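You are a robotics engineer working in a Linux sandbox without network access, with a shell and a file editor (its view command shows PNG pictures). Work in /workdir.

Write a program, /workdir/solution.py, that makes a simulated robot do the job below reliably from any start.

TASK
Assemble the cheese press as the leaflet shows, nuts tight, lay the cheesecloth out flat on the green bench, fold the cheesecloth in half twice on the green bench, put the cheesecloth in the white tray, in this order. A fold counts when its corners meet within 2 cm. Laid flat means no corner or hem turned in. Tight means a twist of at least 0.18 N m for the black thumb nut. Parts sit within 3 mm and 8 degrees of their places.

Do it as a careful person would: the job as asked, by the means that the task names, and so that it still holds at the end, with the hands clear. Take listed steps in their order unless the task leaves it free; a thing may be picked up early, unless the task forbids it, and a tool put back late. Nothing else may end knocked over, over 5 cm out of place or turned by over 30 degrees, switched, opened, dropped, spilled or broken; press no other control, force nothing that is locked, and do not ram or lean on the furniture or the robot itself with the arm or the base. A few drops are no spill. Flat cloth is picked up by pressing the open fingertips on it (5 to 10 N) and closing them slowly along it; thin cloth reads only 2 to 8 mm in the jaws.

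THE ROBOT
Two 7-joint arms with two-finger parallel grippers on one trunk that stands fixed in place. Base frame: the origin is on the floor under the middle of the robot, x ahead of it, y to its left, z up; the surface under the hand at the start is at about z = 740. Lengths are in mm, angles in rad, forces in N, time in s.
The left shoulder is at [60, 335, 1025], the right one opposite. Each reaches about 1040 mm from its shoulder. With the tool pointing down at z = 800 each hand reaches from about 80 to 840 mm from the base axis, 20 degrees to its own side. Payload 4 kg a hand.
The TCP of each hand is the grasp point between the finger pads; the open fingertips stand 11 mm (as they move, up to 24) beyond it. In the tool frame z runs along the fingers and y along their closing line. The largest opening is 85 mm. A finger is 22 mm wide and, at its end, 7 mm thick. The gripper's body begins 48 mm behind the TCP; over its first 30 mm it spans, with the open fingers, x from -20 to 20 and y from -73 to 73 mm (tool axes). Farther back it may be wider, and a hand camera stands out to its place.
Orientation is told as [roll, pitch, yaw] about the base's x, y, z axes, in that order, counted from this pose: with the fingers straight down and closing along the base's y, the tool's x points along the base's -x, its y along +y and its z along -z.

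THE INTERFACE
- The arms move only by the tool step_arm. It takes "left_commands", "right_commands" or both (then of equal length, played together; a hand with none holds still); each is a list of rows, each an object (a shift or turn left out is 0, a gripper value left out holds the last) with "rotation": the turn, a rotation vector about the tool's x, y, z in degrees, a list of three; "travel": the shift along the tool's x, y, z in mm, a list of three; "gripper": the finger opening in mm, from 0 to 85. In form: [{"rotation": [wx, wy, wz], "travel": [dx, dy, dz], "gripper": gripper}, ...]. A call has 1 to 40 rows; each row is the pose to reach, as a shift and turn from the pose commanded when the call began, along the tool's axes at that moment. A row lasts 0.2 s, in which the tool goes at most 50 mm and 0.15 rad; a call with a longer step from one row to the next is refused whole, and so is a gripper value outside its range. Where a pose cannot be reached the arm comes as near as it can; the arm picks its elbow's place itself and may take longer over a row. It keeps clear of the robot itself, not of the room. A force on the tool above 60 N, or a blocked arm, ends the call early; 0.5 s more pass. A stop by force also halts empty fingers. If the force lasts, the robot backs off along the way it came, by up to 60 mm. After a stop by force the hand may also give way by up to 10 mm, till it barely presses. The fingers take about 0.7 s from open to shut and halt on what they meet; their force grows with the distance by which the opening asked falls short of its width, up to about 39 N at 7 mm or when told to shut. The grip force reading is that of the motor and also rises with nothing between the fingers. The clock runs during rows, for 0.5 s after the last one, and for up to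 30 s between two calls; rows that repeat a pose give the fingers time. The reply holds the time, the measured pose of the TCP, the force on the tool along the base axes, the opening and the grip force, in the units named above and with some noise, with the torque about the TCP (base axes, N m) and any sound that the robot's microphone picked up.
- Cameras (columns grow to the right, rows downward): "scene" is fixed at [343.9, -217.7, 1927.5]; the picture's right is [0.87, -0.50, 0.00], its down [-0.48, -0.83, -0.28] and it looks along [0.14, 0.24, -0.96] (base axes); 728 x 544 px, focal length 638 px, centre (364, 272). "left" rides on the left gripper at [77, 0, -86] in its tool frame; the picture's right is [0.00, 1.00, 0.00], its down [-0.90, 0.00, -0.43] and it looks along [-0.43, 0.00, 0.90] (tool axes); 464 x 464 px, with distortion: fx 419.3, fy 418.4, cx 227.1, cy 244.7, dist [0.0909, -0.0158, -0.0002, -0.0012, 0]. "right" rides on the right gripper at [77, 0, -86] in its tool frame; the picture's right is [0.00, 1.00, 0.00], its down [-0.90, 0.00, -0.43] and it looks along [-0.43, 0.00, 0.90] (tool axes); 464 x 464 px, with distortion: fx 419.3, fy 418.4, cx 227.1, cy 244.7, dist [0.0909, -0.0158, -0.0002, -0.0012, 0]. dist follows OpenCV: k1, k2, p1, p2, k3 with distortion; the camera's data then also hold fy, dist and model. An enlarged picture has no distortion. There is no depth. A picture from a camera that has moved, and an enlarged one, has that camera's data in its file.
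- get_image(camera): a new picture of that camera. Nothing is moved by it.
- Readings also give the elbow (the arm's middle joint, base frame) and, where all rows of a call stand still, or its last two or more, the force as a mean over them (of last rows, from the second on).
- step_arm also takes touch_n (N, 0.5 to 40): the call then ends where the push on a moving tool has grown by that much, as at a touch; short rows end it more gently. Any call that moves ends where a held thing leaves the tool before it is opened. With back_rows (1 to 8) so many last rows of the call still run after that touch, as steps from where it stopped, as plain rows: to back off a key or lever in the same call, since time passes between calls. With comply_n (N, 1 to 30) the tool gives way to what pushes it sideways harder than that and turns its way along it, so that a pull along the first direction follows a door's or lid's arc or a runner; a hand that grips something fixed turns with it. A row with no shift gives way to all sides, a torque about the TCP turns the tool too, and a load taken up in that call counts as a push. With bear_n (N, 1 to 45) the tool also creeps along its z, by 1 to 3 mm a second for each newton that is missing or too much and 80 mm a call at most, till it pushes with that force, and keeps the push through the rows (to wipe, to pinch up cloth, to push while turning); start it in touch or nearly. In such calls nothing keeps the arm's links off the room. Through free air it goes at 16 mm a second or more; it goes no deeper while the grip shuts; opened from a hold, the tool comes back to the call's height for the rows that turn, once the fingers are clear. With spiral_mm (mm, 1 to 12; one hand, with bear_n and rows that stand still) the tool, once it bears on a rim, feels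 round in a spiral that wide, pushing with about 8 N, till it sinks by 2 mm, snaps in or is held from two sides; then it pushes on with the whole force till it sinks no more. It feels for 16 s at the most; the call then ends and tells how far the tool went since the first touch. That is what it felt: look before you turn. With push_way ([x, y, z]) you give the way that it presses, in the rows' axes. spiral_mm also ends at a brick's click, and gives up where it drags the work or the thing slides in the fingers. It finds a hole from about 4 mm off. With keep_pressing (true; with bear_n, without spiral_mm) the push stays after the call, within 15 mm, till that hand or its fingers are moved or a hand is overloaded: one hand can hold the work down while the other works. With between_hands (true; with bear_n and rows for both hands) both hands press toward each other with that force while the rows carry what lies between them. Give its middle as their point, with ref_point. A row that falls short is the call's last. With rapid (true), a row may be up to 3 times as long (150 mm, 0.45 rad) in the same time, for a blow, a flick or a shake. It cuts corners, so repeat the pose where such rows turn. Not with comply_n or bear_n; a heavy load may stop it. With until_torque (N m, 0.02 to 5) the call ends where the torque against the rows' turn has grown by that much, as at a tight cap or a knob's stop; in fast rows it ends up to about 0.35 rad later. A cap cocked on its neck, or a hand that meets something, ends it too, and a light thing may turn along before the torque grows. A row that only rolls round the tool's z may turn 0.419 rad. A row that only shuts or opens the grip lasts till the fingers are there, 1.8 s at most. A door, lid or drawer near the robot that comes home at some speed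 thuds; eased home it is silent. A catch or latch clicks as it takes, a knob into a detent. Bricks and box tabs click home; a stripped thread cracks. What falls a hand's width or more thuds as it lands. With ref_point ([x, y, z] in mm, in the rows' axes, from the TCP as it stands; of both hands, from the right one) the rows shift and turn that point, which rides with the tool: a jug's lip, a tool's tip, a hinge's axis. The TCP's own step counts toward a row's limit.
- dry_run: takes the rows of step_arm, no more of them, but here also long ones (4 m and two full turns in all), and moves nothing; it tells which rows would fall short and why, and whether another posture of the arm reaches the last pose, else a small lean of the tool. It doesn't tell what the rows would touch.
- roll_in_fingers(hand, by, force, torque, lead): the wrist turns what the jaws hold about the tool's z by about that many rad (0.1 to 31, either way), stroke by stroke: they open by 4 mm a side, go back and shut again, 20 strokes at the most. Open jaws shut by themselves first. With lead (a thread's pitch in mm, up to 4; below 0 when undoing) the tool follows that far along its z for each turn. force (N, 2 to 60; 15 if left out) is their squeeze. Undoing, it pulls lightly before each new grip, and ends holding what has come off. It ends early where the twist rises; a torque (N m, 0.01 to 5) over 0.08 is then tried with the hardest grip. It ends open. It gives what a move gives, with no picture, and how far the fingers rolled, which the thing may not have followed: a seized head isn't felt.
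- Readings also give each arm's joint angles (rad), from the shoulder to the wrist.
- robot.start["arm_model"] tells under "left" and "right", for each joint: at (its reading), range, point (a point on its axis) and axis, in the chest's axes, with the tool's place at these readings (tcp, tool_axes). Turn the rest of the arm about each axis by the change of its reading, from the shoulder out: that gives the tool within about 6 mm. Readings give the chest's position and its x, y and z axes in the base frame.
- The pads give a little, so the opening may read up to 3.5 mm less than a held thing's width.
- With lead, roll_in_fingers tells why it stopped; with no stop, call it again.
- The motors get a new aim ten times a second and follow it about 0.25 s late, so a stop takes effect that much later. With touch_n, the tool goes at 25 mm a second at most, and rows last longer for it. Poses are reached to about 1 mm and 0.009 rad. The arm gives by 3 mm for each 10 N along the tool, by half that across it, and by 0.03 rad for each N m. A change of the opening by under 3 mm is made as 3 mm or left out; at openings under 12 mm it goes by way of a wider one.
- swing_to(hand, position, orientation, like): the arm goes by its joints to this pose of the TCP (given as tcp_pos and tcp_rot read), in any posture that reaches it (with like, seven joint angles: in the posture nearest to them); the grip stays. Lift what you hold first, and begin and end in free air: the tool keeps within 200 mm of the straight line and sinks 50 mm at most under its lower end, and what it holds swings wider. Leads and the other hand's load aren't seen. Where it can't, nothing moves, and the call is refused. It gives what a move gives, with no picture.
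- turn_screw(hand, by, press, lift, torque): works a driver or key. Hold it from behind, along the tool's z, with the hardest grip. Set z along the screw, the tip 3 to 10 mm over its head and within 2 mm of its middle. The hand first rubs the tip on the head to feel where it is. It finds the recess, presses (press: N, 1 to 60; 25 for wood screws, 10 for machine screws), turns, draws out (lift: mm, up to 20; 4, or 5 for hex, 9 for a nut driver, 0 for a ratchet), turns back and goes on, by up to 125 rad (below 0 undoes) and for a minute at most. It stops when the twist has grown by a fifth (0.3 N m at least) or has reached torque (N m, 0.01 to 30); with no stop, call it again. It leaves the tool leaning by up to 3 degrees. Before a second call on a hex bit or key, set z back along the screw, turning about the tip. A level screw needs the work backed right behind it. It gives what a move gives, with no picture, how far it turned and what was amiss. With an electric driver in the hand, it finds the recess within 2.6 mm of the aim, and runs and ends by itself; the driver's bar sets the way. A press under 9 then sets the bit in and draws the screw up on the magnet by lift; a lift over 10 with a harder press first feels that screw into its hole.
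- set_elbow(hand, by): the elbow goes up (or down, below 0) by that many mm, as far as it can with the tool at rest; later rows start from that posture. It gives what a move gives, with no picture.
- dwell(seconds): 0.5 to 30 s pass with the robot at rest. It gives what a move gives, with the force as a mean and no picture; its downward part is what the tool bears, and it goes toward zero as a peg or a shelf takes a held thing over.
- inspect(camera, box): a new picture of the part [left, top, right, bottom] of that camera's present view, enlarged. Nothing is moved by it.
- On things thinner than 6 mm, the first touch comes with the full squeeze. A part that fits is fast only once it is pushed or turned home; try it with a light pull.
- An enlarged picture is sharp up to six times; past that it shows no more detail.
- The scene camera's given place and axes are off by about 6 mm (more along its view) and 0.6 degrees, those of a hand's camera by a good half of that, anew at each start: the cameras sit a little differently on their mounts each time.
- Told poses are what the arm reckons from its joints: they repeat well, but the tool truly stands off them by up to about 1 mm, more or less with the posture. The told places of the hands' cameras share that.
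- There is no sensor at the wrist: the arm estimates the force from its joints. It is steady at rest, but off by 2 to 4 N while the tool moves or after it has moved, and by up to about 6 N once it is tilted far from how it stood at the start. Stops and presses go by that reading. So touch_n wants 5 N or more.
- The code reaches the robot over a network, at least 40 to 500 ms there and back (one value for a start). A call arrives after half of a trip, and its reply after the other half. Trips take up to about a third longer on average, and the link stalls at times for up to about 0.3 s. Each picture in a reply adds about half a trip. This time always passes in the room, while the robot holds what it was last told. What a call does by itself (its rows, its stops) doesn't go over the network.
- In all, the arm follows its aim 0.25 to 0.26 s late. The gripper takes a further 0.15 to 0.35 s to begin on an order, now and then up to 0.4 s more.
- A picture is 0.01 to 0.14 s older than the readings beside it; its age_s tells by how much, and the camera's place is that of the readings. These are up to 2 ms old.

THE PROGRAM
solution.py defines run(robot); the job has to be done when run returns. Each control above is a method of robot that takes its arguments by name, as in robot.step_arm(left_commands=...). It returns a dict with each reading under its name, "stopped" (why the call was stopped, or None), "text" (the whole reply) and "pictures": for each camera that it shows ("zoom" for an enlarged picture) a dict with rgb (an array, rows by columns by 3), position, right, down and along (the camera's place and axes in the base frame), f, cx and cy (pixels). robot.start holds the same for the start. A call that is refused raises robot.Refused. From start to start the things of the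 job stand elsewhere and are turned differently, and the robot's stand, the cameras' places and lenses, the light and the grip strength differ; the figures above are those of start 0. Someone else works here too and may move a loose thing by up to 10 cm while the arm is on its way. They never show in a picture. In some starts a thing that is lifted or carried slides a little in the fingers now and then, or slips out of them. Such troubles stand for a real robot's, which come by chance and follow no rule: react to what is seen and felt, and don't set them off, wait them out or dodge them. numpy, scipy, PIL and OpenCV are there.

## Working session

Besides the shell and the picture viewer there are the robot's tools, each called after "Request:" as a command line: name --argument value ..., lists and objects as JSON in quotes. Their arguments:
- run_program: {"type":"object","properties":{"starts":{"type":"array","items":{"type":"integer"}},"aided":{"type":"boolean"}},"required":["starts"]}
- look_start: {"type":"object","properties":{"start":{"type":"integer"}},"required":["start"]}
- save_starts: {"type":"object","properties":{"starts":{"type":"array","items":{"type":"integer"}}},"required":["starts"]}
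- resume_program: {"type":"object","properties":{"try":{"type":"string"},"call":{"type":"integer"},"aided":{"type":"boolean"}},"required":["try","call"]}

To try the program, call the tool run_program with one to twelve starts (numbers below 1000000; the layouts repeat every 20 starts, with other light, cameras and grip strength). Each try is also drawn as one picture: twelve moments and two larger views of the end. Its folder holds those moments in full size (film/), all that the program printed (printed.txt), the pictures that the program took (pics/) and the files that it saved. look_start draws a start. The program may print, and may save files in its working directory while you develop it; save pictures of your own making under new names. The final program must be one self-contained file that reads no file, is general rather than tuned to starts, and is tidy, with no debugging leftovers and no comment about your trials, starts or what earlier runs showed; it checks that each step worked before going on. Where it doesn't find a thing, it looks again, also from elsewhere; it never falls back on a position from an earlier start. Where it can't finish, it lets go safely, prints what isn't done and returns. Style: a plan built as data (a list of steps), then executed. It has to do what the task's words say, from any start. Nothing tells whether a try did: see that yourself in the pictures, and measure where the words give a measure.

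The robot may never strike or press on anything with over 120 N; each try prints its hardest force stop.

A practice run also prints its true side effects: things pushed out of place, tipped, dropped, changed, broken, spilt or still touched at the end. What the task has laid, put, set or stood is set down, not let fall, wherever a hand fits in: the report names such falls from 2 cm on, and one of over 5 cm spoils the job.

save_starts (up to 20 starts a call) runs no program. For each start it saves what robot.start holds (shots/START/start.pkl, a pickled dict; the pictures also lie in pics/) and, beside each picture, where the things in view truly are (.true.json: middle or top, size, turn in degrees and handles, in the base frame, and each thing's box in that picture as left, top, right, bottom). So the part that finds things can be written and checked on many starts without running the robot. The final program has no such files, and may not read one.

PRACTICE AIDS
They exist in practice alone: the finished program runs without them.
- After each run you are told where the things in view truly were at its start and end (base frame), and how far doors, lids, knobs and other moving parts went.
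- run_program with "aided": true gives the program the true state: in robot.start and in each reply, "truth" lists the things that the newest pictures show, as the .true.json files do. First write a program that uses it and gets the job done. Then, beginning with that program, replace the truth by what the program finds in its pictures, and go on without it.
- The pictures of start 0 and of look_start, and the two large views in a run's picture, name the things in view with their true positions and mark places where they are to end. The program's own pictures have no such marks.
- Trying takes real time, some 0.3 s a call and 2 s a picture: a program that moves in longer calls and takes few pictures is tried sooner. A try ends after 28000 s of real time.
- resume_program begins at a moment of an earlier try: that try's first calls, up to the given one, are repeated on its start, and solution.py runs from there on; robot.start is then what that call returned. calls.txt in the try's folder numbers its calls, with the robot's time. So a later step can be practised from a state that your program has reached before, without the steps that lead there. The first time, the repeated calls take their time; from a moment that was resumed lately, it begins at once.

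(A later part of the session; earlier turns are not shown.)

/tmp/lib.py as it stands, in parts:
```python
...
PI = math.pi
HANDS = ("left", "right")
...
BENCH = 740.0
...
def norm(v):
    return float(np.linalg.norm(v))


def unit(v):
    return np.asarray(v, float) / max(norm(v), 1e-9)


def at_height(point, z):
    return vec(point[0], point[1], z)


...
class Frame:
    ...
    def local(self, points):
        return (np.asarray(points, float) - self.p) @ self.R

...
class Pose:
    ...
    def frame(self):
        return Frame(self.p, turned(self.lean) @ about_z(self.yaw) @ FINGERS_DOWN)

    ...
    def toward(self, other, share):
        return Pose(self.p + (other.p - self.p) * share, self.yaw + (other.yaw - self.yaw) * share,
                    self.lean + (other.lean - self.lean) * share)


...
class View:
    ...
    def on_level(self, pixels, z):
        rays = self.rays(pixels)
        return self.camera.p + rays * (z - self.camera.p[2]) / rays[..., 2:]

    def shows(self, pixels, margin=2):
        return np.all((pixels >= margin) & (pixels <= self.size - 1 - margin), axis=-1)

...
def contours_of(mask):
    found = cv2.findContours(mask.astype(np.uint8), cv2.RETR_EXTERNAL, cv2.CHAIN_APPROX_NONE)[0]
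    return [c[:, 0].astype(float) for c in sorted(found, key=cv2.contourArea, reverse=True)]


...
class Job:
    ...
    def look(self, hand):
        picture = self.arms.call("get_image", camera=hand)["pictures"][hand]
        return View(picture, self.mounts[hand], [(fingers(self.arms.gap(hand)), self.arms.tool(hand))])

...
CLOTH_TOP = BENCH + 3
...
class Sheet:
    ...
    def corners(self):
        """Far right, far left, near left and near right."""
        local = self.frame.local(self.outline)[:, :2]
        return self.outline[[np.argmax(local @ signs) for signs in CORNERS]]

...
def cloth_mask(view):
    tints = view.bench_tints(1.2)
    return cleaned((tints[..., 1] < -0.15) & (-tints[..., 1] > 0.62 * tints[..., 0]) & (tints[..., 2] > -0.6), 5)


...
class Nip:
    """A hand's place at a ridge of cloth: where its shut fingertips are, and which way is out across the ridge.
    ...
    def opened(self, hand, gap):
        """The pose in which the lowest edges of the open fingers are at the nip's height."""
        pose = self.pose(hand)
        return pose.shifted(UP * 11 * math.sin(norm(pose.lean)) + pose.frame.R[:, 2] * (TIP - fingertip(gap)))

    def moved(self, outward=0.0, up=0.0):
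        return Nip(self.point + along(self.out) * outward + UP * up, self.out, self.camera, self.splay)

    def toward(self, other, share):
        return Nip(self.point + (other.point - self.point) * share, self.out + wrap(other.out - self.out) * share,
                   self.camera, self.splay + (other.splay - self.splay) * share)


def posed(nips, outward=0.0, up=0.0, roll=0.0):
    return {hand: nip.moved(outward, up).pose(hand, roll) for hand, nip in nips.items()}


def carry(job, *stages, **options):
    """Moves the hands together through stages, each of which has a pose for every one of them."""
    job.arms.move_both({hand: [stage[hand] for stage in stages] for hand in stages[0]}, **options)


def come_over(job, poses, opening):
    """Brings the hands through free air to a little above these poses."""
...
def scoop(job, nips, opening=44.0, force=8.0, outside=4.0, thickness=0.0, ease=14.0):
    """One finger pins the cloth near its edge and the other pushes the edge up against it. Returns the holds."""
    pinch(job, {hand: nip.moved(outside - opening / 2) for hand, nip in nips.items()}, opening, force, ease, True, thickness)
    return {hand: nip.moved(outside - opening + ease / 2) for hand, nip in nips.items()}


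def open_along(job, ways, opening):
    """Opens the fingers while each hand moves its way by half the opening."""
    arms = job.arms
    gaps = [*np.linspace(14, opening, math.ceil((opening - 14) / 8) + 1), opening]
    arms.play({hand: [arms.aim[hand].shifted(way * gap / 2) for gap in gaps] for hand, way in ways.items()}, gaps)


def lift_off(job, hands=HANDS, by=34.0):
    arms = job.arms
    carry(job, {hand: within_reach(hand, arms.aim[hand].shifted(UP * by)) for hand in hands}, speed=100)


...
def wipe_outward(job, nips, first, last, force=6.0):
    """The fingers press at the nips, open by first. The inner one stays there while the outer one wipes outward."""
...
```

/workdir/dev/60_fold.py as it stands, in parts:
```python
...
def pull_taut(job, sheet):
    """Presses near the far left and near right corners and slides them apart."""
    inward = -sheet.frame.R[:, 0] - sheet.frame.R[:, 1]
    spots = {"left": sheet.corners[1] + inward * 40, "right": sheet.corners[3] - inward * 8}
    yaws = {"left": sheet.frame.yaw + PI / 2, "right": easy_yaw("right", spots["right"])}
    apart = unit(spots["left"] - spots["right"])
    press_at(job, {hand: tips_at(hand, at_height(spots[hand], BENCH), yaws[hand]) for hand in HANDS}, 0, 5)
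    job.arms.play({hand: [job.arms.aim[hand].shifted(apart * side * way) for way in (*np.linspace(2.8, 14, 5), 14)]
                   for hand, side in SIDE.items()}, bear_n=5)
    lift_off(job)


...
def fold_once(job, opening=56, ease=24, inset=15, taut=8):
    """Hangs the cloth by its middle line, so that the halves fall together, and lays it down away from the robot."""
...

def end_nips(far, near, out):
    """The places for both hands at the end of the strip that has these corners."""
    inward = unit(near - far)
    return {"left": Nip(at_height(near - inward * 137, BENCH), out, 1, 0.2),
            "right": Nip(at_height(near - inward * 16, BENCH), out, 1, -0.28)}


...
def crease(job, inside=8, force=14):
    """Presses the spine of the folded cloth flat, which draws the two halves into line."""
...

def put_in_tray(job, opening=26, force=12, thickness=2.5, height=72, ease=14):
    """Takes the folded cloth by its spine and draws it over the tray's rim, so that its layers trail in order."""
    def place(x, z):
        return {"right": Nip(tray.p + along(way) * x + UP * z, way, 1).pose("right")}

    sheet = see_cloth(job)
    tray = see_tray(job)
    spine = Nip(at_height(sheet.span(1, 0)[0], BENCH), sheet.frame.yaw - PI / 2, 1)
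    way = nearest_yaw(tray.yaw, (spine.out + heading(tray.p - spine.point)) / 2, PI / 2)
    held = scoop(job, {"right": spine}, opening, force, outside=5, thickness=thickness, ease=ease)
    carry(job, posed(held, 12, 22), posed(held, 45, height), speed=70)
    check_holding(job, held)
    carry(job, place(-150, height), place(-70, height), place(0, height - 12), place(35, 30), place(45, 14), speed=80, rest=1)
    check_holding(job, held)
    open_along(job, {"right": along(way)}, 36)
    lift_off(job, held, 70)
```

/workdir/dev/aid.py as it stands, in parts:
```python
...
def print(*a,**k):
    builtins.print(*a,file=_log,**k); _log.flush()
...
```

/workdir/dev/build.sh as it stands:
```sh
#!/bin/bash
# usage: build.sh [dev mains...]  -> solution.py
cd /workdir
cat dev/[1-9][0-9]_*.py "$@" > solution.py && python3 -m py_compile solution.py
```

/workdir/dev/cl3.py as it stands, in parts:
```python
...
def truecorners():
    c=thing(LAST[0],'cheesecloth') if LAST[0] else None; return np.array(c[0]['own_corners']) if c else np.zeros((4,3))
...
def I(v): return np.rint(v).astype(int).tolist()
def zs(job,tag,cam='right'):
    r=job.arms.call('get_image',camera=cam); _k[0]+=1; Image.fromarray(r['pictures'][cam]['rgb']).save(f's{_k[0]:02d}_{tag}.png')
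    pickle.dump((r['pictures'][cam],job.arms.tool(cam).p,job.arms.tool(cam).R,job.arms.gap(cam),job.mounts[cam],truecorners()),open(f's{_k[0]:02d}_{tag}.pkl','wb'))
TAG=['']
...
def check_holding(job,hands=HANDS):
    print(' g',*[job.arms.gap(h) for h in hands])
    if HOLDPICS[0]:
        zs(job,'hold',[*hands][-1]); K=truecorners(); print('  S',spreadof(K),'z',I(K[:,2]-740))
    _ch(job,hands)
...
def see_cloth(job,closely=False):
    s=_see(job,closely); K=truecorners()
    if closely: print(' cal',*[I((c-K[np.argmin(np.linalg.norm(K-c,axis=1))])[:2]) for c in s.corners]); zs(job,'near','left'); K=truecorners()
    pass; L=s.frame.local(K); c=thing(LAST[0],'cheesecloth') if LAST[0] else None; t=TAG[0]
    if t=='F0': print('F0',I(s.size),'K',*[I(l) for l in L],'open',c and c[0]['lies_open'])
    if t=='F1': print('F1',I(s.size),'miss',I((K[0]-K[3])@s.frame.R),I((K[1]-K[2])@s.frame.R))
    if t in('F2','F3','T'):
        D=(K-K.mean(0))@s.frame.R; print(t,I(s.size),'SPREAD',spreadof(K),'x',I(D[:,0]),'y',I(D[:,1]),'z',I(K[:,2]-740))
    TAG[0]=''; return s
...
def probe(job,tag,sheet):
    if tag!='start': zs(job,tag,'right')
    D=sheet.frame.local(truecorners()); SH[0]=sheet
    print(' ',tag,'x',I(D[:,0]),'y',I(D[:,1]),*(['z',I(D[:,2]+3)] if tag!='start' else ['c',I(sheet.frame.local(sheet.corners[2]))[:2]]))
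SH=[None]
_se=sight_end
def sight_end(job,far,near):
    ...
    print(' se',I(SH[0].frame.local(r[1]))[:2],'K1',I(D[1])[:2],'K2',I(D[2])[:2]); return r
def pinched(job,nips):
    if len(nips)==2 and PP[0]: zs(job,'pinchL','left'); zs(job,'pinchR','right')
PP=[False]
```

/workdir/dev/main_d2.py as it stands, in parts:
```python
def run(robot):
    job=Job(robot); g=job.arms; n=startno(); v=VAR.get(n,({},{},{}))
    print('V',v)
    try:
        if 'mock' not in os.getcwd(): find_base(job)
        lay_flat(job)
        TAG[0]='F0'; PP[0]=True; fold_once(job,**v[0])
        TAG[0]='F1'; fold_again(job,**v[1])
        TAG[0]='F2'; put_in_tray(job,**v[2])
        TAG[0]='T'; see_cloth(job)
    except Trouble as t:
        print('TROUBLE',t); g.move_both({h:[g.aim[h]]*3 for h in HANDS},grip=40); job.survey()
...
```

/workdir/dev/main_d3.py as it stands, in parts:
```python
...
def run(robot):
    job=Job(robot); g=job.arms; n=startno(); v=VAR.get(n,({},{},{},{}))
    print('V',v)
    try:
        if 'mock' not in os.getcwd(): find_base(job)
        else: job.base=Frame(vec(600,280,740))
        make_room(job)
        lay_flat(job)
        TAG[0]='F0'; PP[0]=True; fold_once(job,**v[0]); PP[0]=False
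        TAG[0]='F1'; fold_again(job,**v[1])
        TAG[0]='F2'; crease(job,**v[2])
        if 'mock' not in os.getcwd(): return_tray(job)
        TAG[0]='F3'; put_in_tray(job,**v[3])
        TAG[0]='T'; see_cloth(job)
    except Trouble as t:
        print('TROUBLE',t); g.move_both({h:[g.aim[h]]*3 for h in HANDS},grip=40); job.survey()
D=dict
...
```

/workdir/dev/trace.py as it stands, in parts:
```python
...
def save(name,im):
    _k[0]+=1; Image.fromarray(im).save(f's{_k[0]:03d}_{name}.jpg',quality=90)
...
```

```bash
cd /workdir; cat dev/main_k2.py; for r in 057 058 059; do for d in runs/${r}_*; do echo "$(basename $d) $(grep '^ L\|^F0\|^F1' $d/log.txt | tr '\n' ';' | sed 's/, /,/g')"; done; done; grep -h -A3 dry_run runs/*/log.txt runs/*/printed.txt 2>/dev/null | head -12
```

```text
def run(robot):
    job=Job(robot); g=job.arms; n=startno()
    x0,yaw={0:(350,0),1:(290,0),2:(420,0),3:(350,.3),4:(350,-.3)}[n]
    def nips(y,sp,a,b,z=130):
        F=Frame(vec(x0+78,0,740+z),about_z(yaw))
        return {'left':Nip(F.place(vec(-78+26+sp,y,0)),yaw-PI/2,1,a),'right':Nip(F.place(vec(-78+26,y,0)),yaw-PI/2,-1,b)}
    g.park()
    come_over(job,posed(nips(-140,170,.2,.2)),50)
    for y in(-140,130):
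        carry(job,posed(nips(y,170,.2,.2)))
        for sp,a,b in((112,.2,.2),(112,.2,.1),(112,.2,0),(112,.1,0),(112,0,0)):
            P=posed(nips(y,sp,a,b))
            try: r=g.move_both({h:[P[h]] for h in HANDS})
            except Trouble as t: r=t
            print('P',y,sp,a,b,r,[round(norm(g.tool(h).p-P[h].p),1) for h in HANDS],[round(norm(P[h].lean),2) for h in HANDS],g.joints('right')[6])
            if r: break
057_start18 
057_start19 F0 [310,311] K [164,-159,-2] [161,158,-2] [-157,148,-2] [-151,-161,-2] open 1.0;F1 [156,318] miss [1,-7,-2] [7,-2,0];
057_start22 
057_start25 F0 [311,312] K [166,-156,-2] [163,159,-2] [-156,148,-2] [-149,-165,-2] open 1.0;F1 [154,318] miss [-1,-6,-3] [4,-2,0];
057_start26 F0 [312,315] K [161,-155,-2] [162,160,-2] [-157,149,-2] [-152,-164,-2] open 0.99;F1 [153,320] miss [3,-10,-2] [11,-8,1];
057_start32 F0 [310,310] K [153,-157,3] [165,159,-2] [-153,145,-2] [-152,-163,-2] open 0.98;F1 [156,317] miss [1,-7,-1] [-11,-1,1];
057_start73 F0 [311,311] K [160,-155,-2] [160,160,-2] [-159,144,-2] [-153,-163,-2] open 0.99;F1 [157,315] miss [2,4,0] [46,2,0];
058_start18 F0 [291,317] K [139,-186,-2] [172,125,-2] [-146,148,-2] [-172,-166,-2] open 1.0;F1 [161,311] miss [6,-15,3] [-35,-12,0];
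058_start19 F0 [310,310] K [163,-159,-2] [161,158,-2] [-156,144,-2] [-152,-161,-2] open 0.99;F1 [154,312] miss [-8,2,1] [-2,5,-1];
058_start22 F0 [309,312] K [155,-159,-2] [169,155,-2] [-150,150,-2] [-155,-162,-1] open 0.98;F1 [155,320] miss [3,-7,-3] [-14,-4,1];
058_start25 F0 [310,309] K [167,-159,-2] [160,157,-2] [-155,145,-2] [-148,-164,-2] open 0.99;F1 [148,309] miss [8,4,0] [38,5,0];
058_start26 F0 [312,313] K [160,-155,-2] [162,160,-2] [-157,149,-2] [-152,-165,-2] open 1.0;F1 [152,319] miss [6,-8,-2] [0,-5,1];
058_start32 F0 [312,311] K [162,-157,5] [166,159,-2] [-153,149,-2] [-152,-161,-1] open 0.99;F1 [162,327] miss [41,-22,-2] [-1,-22,1];
058_start73 F0 [310,312] K [161,-156,-2] [162,159,-2] [-157,149,-2] [-152,-164,-2] open 1.0;F1 [155,318] miss [3,-4,-2] [18,-2,0];
059_start18  L [435,40] 8 -5; L [350,30] 0 -20; L [475,5] -8 15;F0 [308,306] K [158,-154,-2] [162,157,-2] [-155,142,-2] [-149,-166,-1] open 0.97; L [420,20] 0 -5;F1 [167,315] miss [14,14,-2] [30,12,0];
059_start19  L [480,-50] 0 5; L [410,-50] 0 -5; L [485,-60] 0 16;F0 [310,310] K [165,-159,-2] [161,157,-2] [-157,149,-2] [-152,-160,-2] open 1.0; L [430,-70] 4 7;
059_start22  L [495,15] 0 -10; L [360,-25] -4 18; L [480,-15] 0 16;F0 [311,310] K [163,-155,-2] [161,158,-2] [-155,148,-2] [-149,-162,-2] open 0.99; L [355,-25] -4 20;F1 [157,316] miss [10,5,-1] [13,3,0];
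059_start25  L [485,70] 4 5; L [340,35] -4 15; L [480,35] 0 20;F0 [310,311] K [166,-155,-2] [164,157,-2] [-155,146,-2] [-149,-164,-2] open 1.0; L [340,35] -4 15;F1 [156,314] miss [6,-5,-3] [-3,3,-1];
059_start26  L [520,20] 0 5; L [365,-15] 0 -5; L [480,-15] 0 20;F0 [311,310] K [160,-153,-2] [161,159,-2] [-156,146,-2] [-151,-164,-2] open 0.99; L [470,-5] 0 10;F1 [156,315] miss [4,9,-1] [8,10,0];
059_start32  L [525,-90] 12 -5; L [415,-135] -20 -5; L [515,-110] 4 15;F0 [309,310] K [164,-155,-2] [163,160,-2] [-156,147,-2] [-151,-162,-1] open 0.98; L [440,-120] 0 5;F1 [157,316] miss [2,0,-1] [1,1,0];
059_start73  L [470,-35] 4 18; L [385,-55] 0 15; L [475,-35] 4 18;F0 [309,307] K [159,-153,-2] [161,157,-2] [-155,145,-2] [-149,-163,-2] open 0.97; L [385,-55] 0 15;F1 [153,313] miss [5,5,-1] [4,2,0];
```

```bash
cd /workdir; python3 -c "
import pickle
s=pickle.load(open('shots/0/start.pkl','rb'))
for j in s['arm_model']['right']['joints'] if isinstance(s['arm_model']['right'],dict) and 'joints' in s['arm_model']['right'] else [s['arm_model']['right']]: print(j)
"; cat dev/mock.py | head -80; ls runs/023*/ ; grep -n 'roll' runs/023*/calls.txt | head -30; tail -1 runs/023*/calls.txt
```

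```text
{'at': [0.14888, 0.35395, -0.51976, 1.37794, 0.17418, 1.45526, 2.47976], 'range': [[-3.05433, 3.05433], [-2.19911, 2.19911], [-3.05433, 3.05433], [0.03491, 2.53073], [-3.05433, 3.05433], [-2.04204, 2.04204], [-3.05433, 3.05433]], 'point': [[60.0, -330.0, -128.4], [60.8, -335.3, 0.0], [133.9, -330.8, 197.3], [202.2, -315.0, 395.8], [361.8, -182.7, 372.8], [444.7, -117.9, 360.6], [444.5, -117.7, 193.1]], 'axis': [[0.0, 0.0, 1.0], [-0.1484, 0.9889, 0.0], [-0.3428, -0.0514, -0.938], [-0.5895, 0.7892, 0.1722], [-0.7835, -0.6105, 0.1155], [-0.6146, 0.7888, 0.0], [0.0001, 0.0001, 1.0]], 'slides': [False, False, False, False, False, False, False], 'tcp': [444.5, -117.8, 51.1], 'tool_axes': [[-1.0, 0.0, 0.0001], [0.0, 1.0, -0.0001], [-0.0001, -0.0001, -1.0]]}
import pickle,json,glob,sys,os,runpy,copy,numpy as np
from scipy.spatial.transform import Rotation as Rt
FD=np.diag([-1.,1,-1])
class Robot:
    class Refused(Exception): pass
    def __init__(s,n):
        s.start=pickle.load(open(f'/workdir/shots/{n}/start.pkl','rb'))
        T=json.load(open(sorted(glob.glob(f'/workdir/shots/{n}/pics/*scene*.true.json'))[0])); s.start['truth']=T if isinstance(T,list) else T['things']
        s.r={k:v for k,v in s.start.items() if k!='pictures'}; s.r['text']=''; s.r['stopped']=None; s.n=0
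    def rep(s,**p): s.n+=1; return {**copy.deepcopy({k:v for k,v in s.r.items() if k!='arm_model'}),'pictures':p}
    def step_arm(s,**k):
        for h in('left','right'):
            R=k.get(h+'_commands')
            if not R: continue
            assert len(R)<=40
            p=np.array(s.r[h+'_tcp_pos']); M=Rt.from_euler('xyz',s.r[h+'_tcp_rot']).as_matrix()@FD; lt=np.zeros(3); lr=Rt.identity()
            for r in R:
                t=np.array(r['travel']); q=Rt.from_rotvec(np.radians(r['rotation']))
                if np.linalg.norm(t-lt)>50.01 or (q*lr.inv()).magnitude()>.4191 or np.linalg.norm((q*lr.inv()).as_rotvec()[:2])>.1501: print('LONG ROW',h,t-lt,(q*lr.inv()).magnitude())
                lt,lr=t,q
                if 'gripper' in r: assert 0<=r['gripper']<=85; s.r[h+'_finger_gap']=max(3,r['gripper'])
            s.r[h+'_tcp_pos']=(p+M@lt).tolist(); s.r[h+'_tcp_rot']=Rt.from_matrix(M@lr.as_matrix()@FD).as_euler('xyz').tolist(); s.j(h)
        return s.rep()
    def j(s,h):
        sd=1 if h=='left' else -1; p=s.r[h+'_tcp_pos']; y=s.r[h+'_tcp_rot'][2]-np.pi-np.arctan2(p[1]-335*sd,p[0]-60)
        s.r[h+'_joint angles']=[0,.5,0,1.4,0,1.3,-sd*((y+np.pi)%(2*np.pi)-np.pi)]
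    def swing_to(s,hand,position,orientation,like=None):
        s.r[hand+'_tcp_pos']=position; s.r[hand+'_tcp_rot']=orientation; s.j(hand); return s.rep()
    def get_image(s,camera): return s.rep(**{camera:s.start['pictures']['scene']})
    def inspect(s,camera,box): return s.rep(zoom=s.start['pictures'][camera])
    def __getattr__(s,n): return lambda **k:s.rep()
for a in sys.argv[1:]:
    d=f'/tmp/mock_start{a}'; os.system(f'rm -rf {d}; mkdir {d}'); os.chdir(d); R=Robot(2)
    runpy.run_path('/workdir/solution.py')['run'](R)
    L=open('log.txt').read().strip().split('\n') if os.path.exists('log.txt') else ['']
    print(a,'calls',R.n,L[-1][:100])
runs/023_start43/:
calls.txt
film
film.png
log.txt
pics
printed.txt
s001_near_base.jpg
s002_near_hoop.jpg
s003_near_hoop.jpg
s004_near_hoop.jpg
s005_held.jpg
s006_base.jpg
s007_base.jpg
s008_near_hoop.jpg
s009_near_follower.jpg
s010_held.jpg
s011_base.jpg
s012_base.jpg
s013_near_follower.jpg
s014_near_bar.jpg
s015_held.jpg
s016_base.jpg
s017_base.jpg
s018_near_bar.jpg
s019_near_nut.jpg
s020_held.jpg
s021_base.jpg
s022_held.jpg
s023_base.jpg
s024_near_nut.jpg
s025_near_nut.jpg
s026_near_nut.jpg
s027_held.jpg
s028_base.jpg
s029_held.jpg
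s030_base.jpg
s031_base.jpg
s032_base.jpg
s033_base.jpg
s034_base.jpg
s035_base.jpg
s036_base.jpg
s037_base.jpg
s038_base.jpg
s039_base.jpg
s040_base.jpg
s041_base.jpg
solution.py

runs/023_start46/:
calls.txt
film
film.png
log.txt
pics
printed.txt
s001_near_base.jpg
s002_near_hoop.jpg
s003_held.jpg
s004_base.jpg
s005_base.jpg
s006_near_hoop.jpg
s007_near_follower.jpg
s008_held.jpg
s009_base.jpg
s010_base.jpg
s011_near_follower.jpg
s012_near_bar.jpg
s013_base.jpg
s014_near_bar.jpg
s015_near_bar.jpg
s016_base.jpg
s017_near_bar.jpg
s018_near_bar.jpg
s019_base.jpg
s020_near_bar.jpg
s021_near_bar.jpg
solution.py

runs/023_start48/:
calls.txt
film
film.png
log.txt
pics
printed.txt
s001_near_base.jpg
s002_near_base.jpg
s003_near_base.jpg
s004_near_base.jpg
s005_near_base.jpg
s006_near_base.jpg
s007_near_base.jpg
s008_near_base.jpg
s009_near_base.jpg
s010_near_base.jpg
s011_near_base.jpg
s012_near_base.jpg
s013_near_base.jpg
s014_near_hoop.jpg
s015_held.jpg
s016_base.jpg
s017_base.jpg
s018_near_hoop.jpg
s019_near_follower.jpg
s020_held.jpg
s021_base.jpg
s022_base.jpg
s023_near_follower.jpg
s024_near_bar.jpg
s025_base.jpg
s026_near_bar.jpg
s027_near_bar.jpg
s028_base.jpg
s029_near_bar.jpg
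s030_near_bar.jpg
s031_held.jpg
s032_base.jpg
s033_base.jpg
s034_near_bar.jpg
s035_near_nut.jpg
s036_held.jpg
s037_base.jpg
s038_held.jpg
s039_base.jpg
s040_near_nut.jpg
s041_held.jpg
s042_base.jpg
s043_held.jpg
s044_base.jpg
s045_base.jpg
s046_base.jpg
s047_base.jpg
s048_base.jpg
s049_base.jpg
s050_base.jpg
s051_base.jpg
s052_base.jpg
s053_base.jpg
s054_base.jpg
s055_base.jpg
solution.py

runs/023_start52/:
calls.txt
film
film.png
log.txt
pics
printed.txt
s001_near_base.jpg
s002_near_hoop.jpg
s003_held.jpg
s004_base.jpg
s005_base.jpg
s006_near_hoop.jpg
s007_near_follower.jpg
s008_held.jpg
s009_base.jpg
s010_base.jpg
s011_near_follower.jpg
s012_near_bar.jpg
s013_near_bar.jpg
s014_near_bar.jpg
s015_near_bar.jpg
s016_near_bar.jpg
s017_base.jpg
s018_near_bar.jpg
s019_base.jpg
s020_near_bar.jpg
s021_near_bar.jpg
s022_near_bar.jpg
s023_near_bar.jpg
s024_near_bar.jpg
s025_base.jpg
s026_near_bar.jpg
s027_near_bar.jpg
s028_near_bar.jpg
s029_near_bar.jpg
s030_near_bar.jpg
solution.py

runs/023_start59/:
calls.txt
film
film.png
log.txt
pics
printed.txt
s001_near_base.jpg
s002_near_base.jpg
s003_near_base.jpg
s004_near_base.jpg
s005_near_hoop.jpg
s006_near_hoop.jpg
s007_held.jpg
s008_base.jpg
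s009_base.jpg
s010_near_hoop.jpg
s011_near_follower.jpg
s012_base.jpg
s013_near_follower.jpg
s014_base.jpg
s015_near_follower.jpg
s016_base.jpg
s017_near_follower.jpg
solution.py

runs/023_start60/:
calls.txt
film
film.png
log.txt
pics
printed.txt
s001_near_base.jpg
s002_near_base.jpg
s003_near_base.jpg
s004_near_base.jpg
s005_near_base.jpg
s006_near_base.jpg
s007_near_base.jpg
s008_near_base.jpg
s009_near_base.jpg
s010_near_base.jpg
s011_near_hoop.jpg
s012_near_hoop.jpg
s013_near_hoop.jpg
s014_held.jpg
s015_base.jpg
s016_base.jpg
s017_near_hoop.jpg
s018_near_follower.jpg
s019_near_follower.jpg
s020_held.jpg
s021_base.jpg
s022_base.jpg
s023_near_follower.jpg
s024_near_bar.jpg
s025_held.jpg
s026_base.jpg
s027_near_base.jpg
s028_base.jpg
s029_near_base.jpg
s030_near_base.jpg
s031_base.jpg
s032_near_base.jpg
s033_near_base.jpg
s034_base.jpg
s035_near_base.jpg
s036_near_base.jpg
s037_base.jpg
s038_near_base.jpg
s039_near_base.jpg
s040_base.jpg
s041_near_bar.jpg
s042_near_nut.jpg
s043_held.jpg
s044_base.jpg
s045_held.jpg
s046_base.jpg
s047_near_nut.jpg
s048_near_nut.jpg
s049_near_nut.jpg
s050_held.jpg
s051_base.jpg
s052_held.jpg
s053_base.jpg
s054_base.jpg
s055_base.jpg
s056_base.jpg
s057_base.jpg
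s058_base.jpg
s059_base.jpg
s060_base.jpg
s061_base.jpg
s062_base.jpg
s063_base.jpg
solution.py

runs/023_start65/:
calls.txt
film
film.png
log.txt
pics
printed.txt
s001_near_base.jpg
s002_near_hoop.jpg
s003_held.jpg
s004_base.jpg
s005_base.jpg
s006_near_hoop.jpg
s007_near_follower.jpg
s008_held.jpg
s009_base.jpg
s010_base.jpg
s011_near_follower.jpg
s012_near_bar.jpg
s013_near_bar.jpg
s014_near_bar.jpg
s015_near_bar.jpg
s016_held.jpg
s017_base.jpg
s018_base.jpg
s019_near_bar.jpg
s020_near_nut.jpg
s021_held.jpg
s022_base.jpg
s023_held.jpg
s024_base.jpg
s025_near_nut.jpg
s026_near_nut.jpg
s027_held.jpg
s028_base.jpg
s029_held.jpg
s030_base.jpg
s031_near_base.jpg
s032_base.jpg
s033_base.jpg
s034_base.jpg
s035_base.jpg
s036_base.jpg
s037_base.jpg
s038_near_base.jpg
s039_base.jpg
s040_base.jpg
s041_base.jpg
s042_base.jpg
s043_base.jpg
solution.py
runs/023_start43/calls.txt:144:144 320.0 s roll_in_fingers
runs/023_start43/calls.txt:151:151 398.4 s roll_in_fingers
runs/023_start43/calls.txt:160:160 477.4 s roll_in_fingers
runs/023_start43/calls.txt:170:170 555.3 s roll_in_fingers
runs/023_start43/calls.txt:180:180 616.6 s roll_in_fingers
runs/023_start43/calls.txt:190:190 643.2 s roll_in_fingers
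runs/023_start43/calls.txt:202:202 675.2 s roll_in_fingers
runs/023_start48/calls.txt:259:259 602.8 s roll_in_fingers
runs/023_start48/calls.txt:269:269 680.6 s roll_in_fingers
runs/023_start48/calls.txt:281:281 759.1 s roll_in_fingers
runs/023_start48/calls.txt:290:290 838.4 s roll_in_fingers
runs/023_start48/calls.txt:297:297 898.2 s roll_in_fingers
runs/023_start48/calls.txt:307:307 925.6 s roll_in_fingers
runs/023_start48/calls.txt:319:319 957.0 s roll_in_fingers
runs/023_start60/calls.txt:257:257 614.2 s roll_in_fingers
runs/023_start60/calls.txt:267:267 694.4 s roll_in_fingers
runs/023_start60/calls.txt:279:279 778.8 s roll_in_fingers
runs/023_start60/calls.txt:289:289 859.2 s roll_in_fingers
runs/023_start60/calls.txt:299:299 932.7 s roll_in_fingers
runs/023_start60/calls.txt:311:311 963.8 s roll_in_fingers
runs/023_start65/calls.txt:149:149 308.9 s roll_in_fingers
runs/023_start65/calls.txt:157:157 382.7 s roll_in_fingers
runs/023_start65/calls.txt:167:167 429.9 s roll_in_fingers
runs/023_start65/calls.txt:179:179 507.4 s roll_in_fingers
runs/023_start65/calls.txt:189:189 584.0 s roll_in_fingers
runs/023_start65/calls.txt:199:199 640.5 s roll_in_fingers
runs/023_start65/calls.txt:211:211 665.7 s roll_in_fingerstail: option used in invalid context -- 1
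```

```bash
cd /workdir; ls runs/059_start18/ | tr '\n' ' '; python3 - <<'E'
from PIL import Image
import glob
fs=[glob.glob(f'runs/{r}/*zF1.png')[0] for r in ('059_start18','059_start22','058_start25','058_start22')]
ims=[Image.open(f) for f in fs]; print([i.size for i in ims])
W=Image.new('RGB',(1400,1200))
for k,i in enumerate(ims): i.thumbnail((700,600)); W.paste(i,(k%2*700,k//2*600))
W.save('v/a.png')
E
```

```text
calls.txt film film.png log.txt pics printed.txt s01_z.pkl s01_z.png s02_near.pkl s02_near.png s03_z.pkl s03_z.png s04_z.pkl s04_z.png s05_zF0.pkl s05_zF0.png s06_near.pkl s06_near.png s07_pinchL.pkl s07_pinchL.png s08_pinchR.pkl s08_pinchR.png s09_zF1.pkl s09_zF1.png s10_sight.pkl s10_sight.png s11_down.pkl s11_down.png s12_off.pkl s12_off.png s13_zF2.pkl s13_zF2.png s14_pressed.pkl s14_pressed.png s15_zF3.pkl s15_zF3.png s16_zT.pkl s16_zT.png solution.py [(728, 544), (728, 544), (728, 544), (728, 544)]
```

View /workdir/v/a.png

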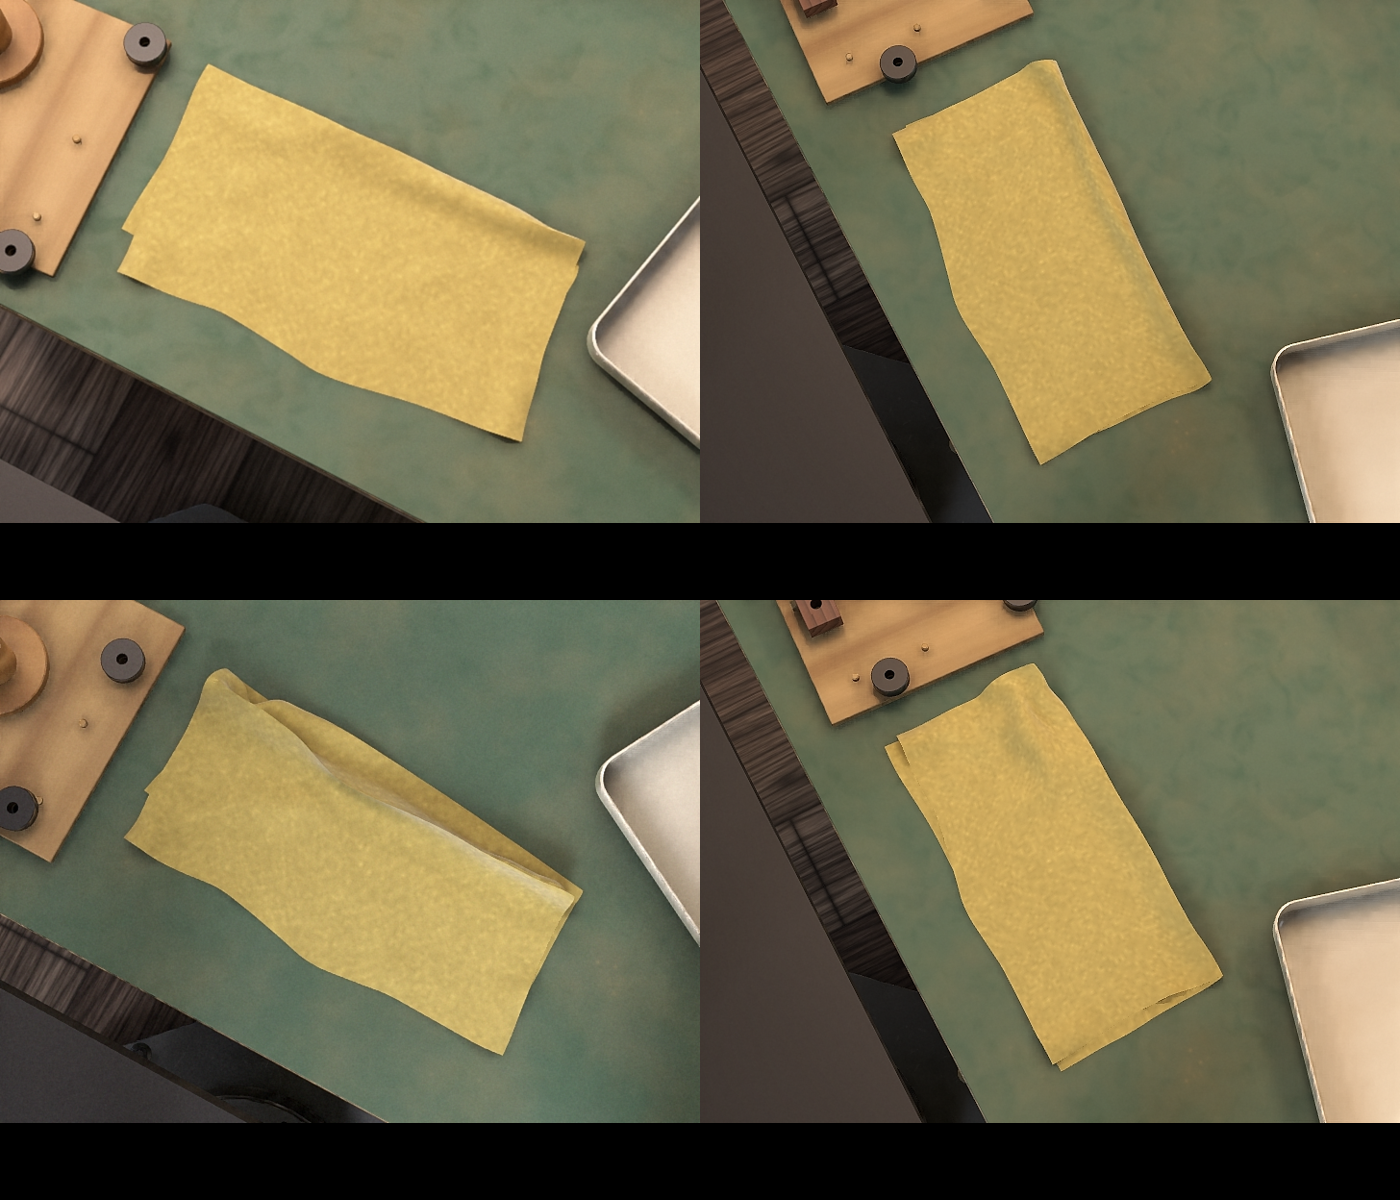

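```bash
cd /workdir; cp dev/60_fold.py dev/old059_60_fold.txt; python3 - <<'E'
s=open('dev/60_fold.py').read()
a=s.index('def end_nips'); b=s.index('def put_in_tray')
new='''def end_nips(far, near, out, splay, inset=26, span=112, lean=0.2):
    """The places for both hands, back to back, at the end of the strip that has these corners."""
    inward = unit(near - far)
    return {"left": Nip(at_height(near - inward * (inset + span), BENCH), out, 1, lean),
            "right": Nip(at_height(near - inward * inset, BENCH), out, -1, splay)}


def corner_shift(job, known, outward):
    """How far from its known place the right hand's camera shows the cloth's corner that points outward."""
    view = job.look("right")
    shape, tool = view.blockers[0]
    pixels = np.concatenate([np.zeros((0, 2)), *(contour for contour in contours_of(cloth_mask(view)) if len(contour) > 80)])
    offsets = view.on_level(pixels[view.shows(pixels, 3)], CLOTH_TOP) - known
    offsets = offsets[np.linalg.norm(offsets, axis=1) < 36]
    return offsets[np.argmax(offsets @ outward)] if len(offsets) > 40 else np.zeros(3)


def fold_again(job, opening=50, ease=18, short=36, force=14, thickness=2.0, wipe=78, **geo):
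    """Carries the right end of the strip over onto its left end and smooths it down there."""
    def stage(share, up):
        return posed({hand: held[hand].toward(goals[hand].moved(short), share) for hand in HANDS}, up=up)

    sheet = see_cloth(job)
    far_right, far_left, near_left, near_right = sheet.corners
    ahead, left, _ = sheet.frame.R.T
    out = sheet.frame.yaw - PI / 2
    nips = end_nips(far_right, near_right, out, max(0.0, -0.05 - 0.7 * sheet.frame.yaw), **geo)
    goals = end_nips(far_left, near_left, out, 0.12, **geo)
    probe(job, "start", sheet)
    come_over(job, posed(nips, 4 - opening / 2), opening)
    bias = corner_shift(job, near_right, -ahead - left)
    held = scoop(job, nips, opening, force, outside=4, thickness=thickness, ease=ease)
    way = norm(goals["left"].point - held["left"].point) - short
    carry(job, stage(0.04, 18), stage(0.42, 0.42 * way), stage(0.58, 0.42 * way), stage(0.9, 42), speed=110, rest=1)
    check_holding(job)
    shift = corner_shift(job, near_left + bias, left - ahead)
    goals = end_nips(far_left + shift, near_left + shift, out, 0.12, **geo)
    carry(job, stage(0.95, 26), stage(1, 12), speed=60, rest=1)
    probe(job, "down", sheet)
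    open_along(job, dict.fromkeys(HANDS, left), 40)
    lift_off(job, by=48)
    probe(job, "off", sheet)
    behind = {hand: Nip(goal.point, goal.out + PI, -goal.camera, goal.splay).moved(-wipe) for hand, goal in goals.items()}
    carry(job, {hand: nip.moved(up=55).opened(hand, 0) for hand, nip in behind.items()}, grip=0, rest=3)
    carry(job, *({hand: nip.moved(up=up).opened(hand, 0) for hand, nip in behind.items()} for up in (22, 12, 7, 4)), speed=100)
    wipe_outward(job, behind, 0, wipe - 7)


'''
s=s[:a]+new+s[b:]
s=s.replace("(*np.linspace(2.8, 14, 5), 14)","(*np.linspace(3, 12, 4), 12)")
open('dev/60_fold.py','w').write(s)
s=open('dev/cl3.py').read()
a=s.index('_se=sight_end'); b=s.index('def pinched')
s=s[:a]+'''_se=corner_shift
def corner_shift(job,known,outward):
    r=_se(job,known,outward); D=SH[0].frame.local(truecorners()); zs(job,'sight','right')
    k=(1,2) if SH[0].frame.local(known)[1]>0 else (0,3)
    print(' se',I(r@SH[0].frame.R)[:2],*([I(SH[0].frame.local(known+r))[:2],'K',I(D[k[0]])[:2],I(D[k[1]])[:2]] if k[0] else [])); return r
'''+s[b:]
s=s.replace("if len(nips)==2 and PP[0]: zs(job,'pinchL','left'); zs(job,'pinchR','right')","if len(nips)==2 and PP[0]: zs(job,'pinchR','right')")
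s=s.replace("if closely: print(' cal',*[I((c-K[np.argmin(np.linalg.norm(K-c,axis=1))])[:2]) for c in s.corners]); zs(job,'near','left'); K=truecorners()","")
open('dev/cl3.py','w').write(s)
s=open('dev/main_d3.py').read()
s=s.replace("        TAG[0]='F2'; crease(job,**v[2])\n","").replace("TAG[0]='F3'; put_in_tray(job,**v[3])","TAG[0]='F2'; put_in_tray(job,**v[2])")
s=s.replace("TAG[0]='F0'; PP[0]=True; fold_once(job,**v[0]); PP[0]=False","TAG[0]='F0'; fold_once(job,**v[0]); PP[0]=True").replace("fold_again(job,**v[1])","fold_again(job,**v[1]); PP[0]=False")
s=s[:s.index('VAR={')]+"VAR={22:({},D(),D()),25:(D(taut=5),D(),D()),26:({},D(thickness=1),D()),32:({},D(thickness=3),D()),18:(D(taut=5),D(lean=0.1),D()),19:(D(taut=5),D(),D()),73:({},D(lean=0.1),D())}\n"
open('dev/main_d4.py','w').write(s)
E
dev/build.sh dev/aid.py dev/cl3.py dev/main_d4.py; python3 dev/mock.py 22 18 2>&1 | tail -5
```

```text
22 calls 117 T [245, 206] SPREAD 342/342 x [129, 140, -153, -116] y [-89, 96, 105, -112] z [1, 1, 1, 1]
18 calls 117 T [245, 206] SPREAD 342/342 x [129, 140, -153, -116] y [-89, 96, 105, -112] z [1, 1, 1, 1]
```

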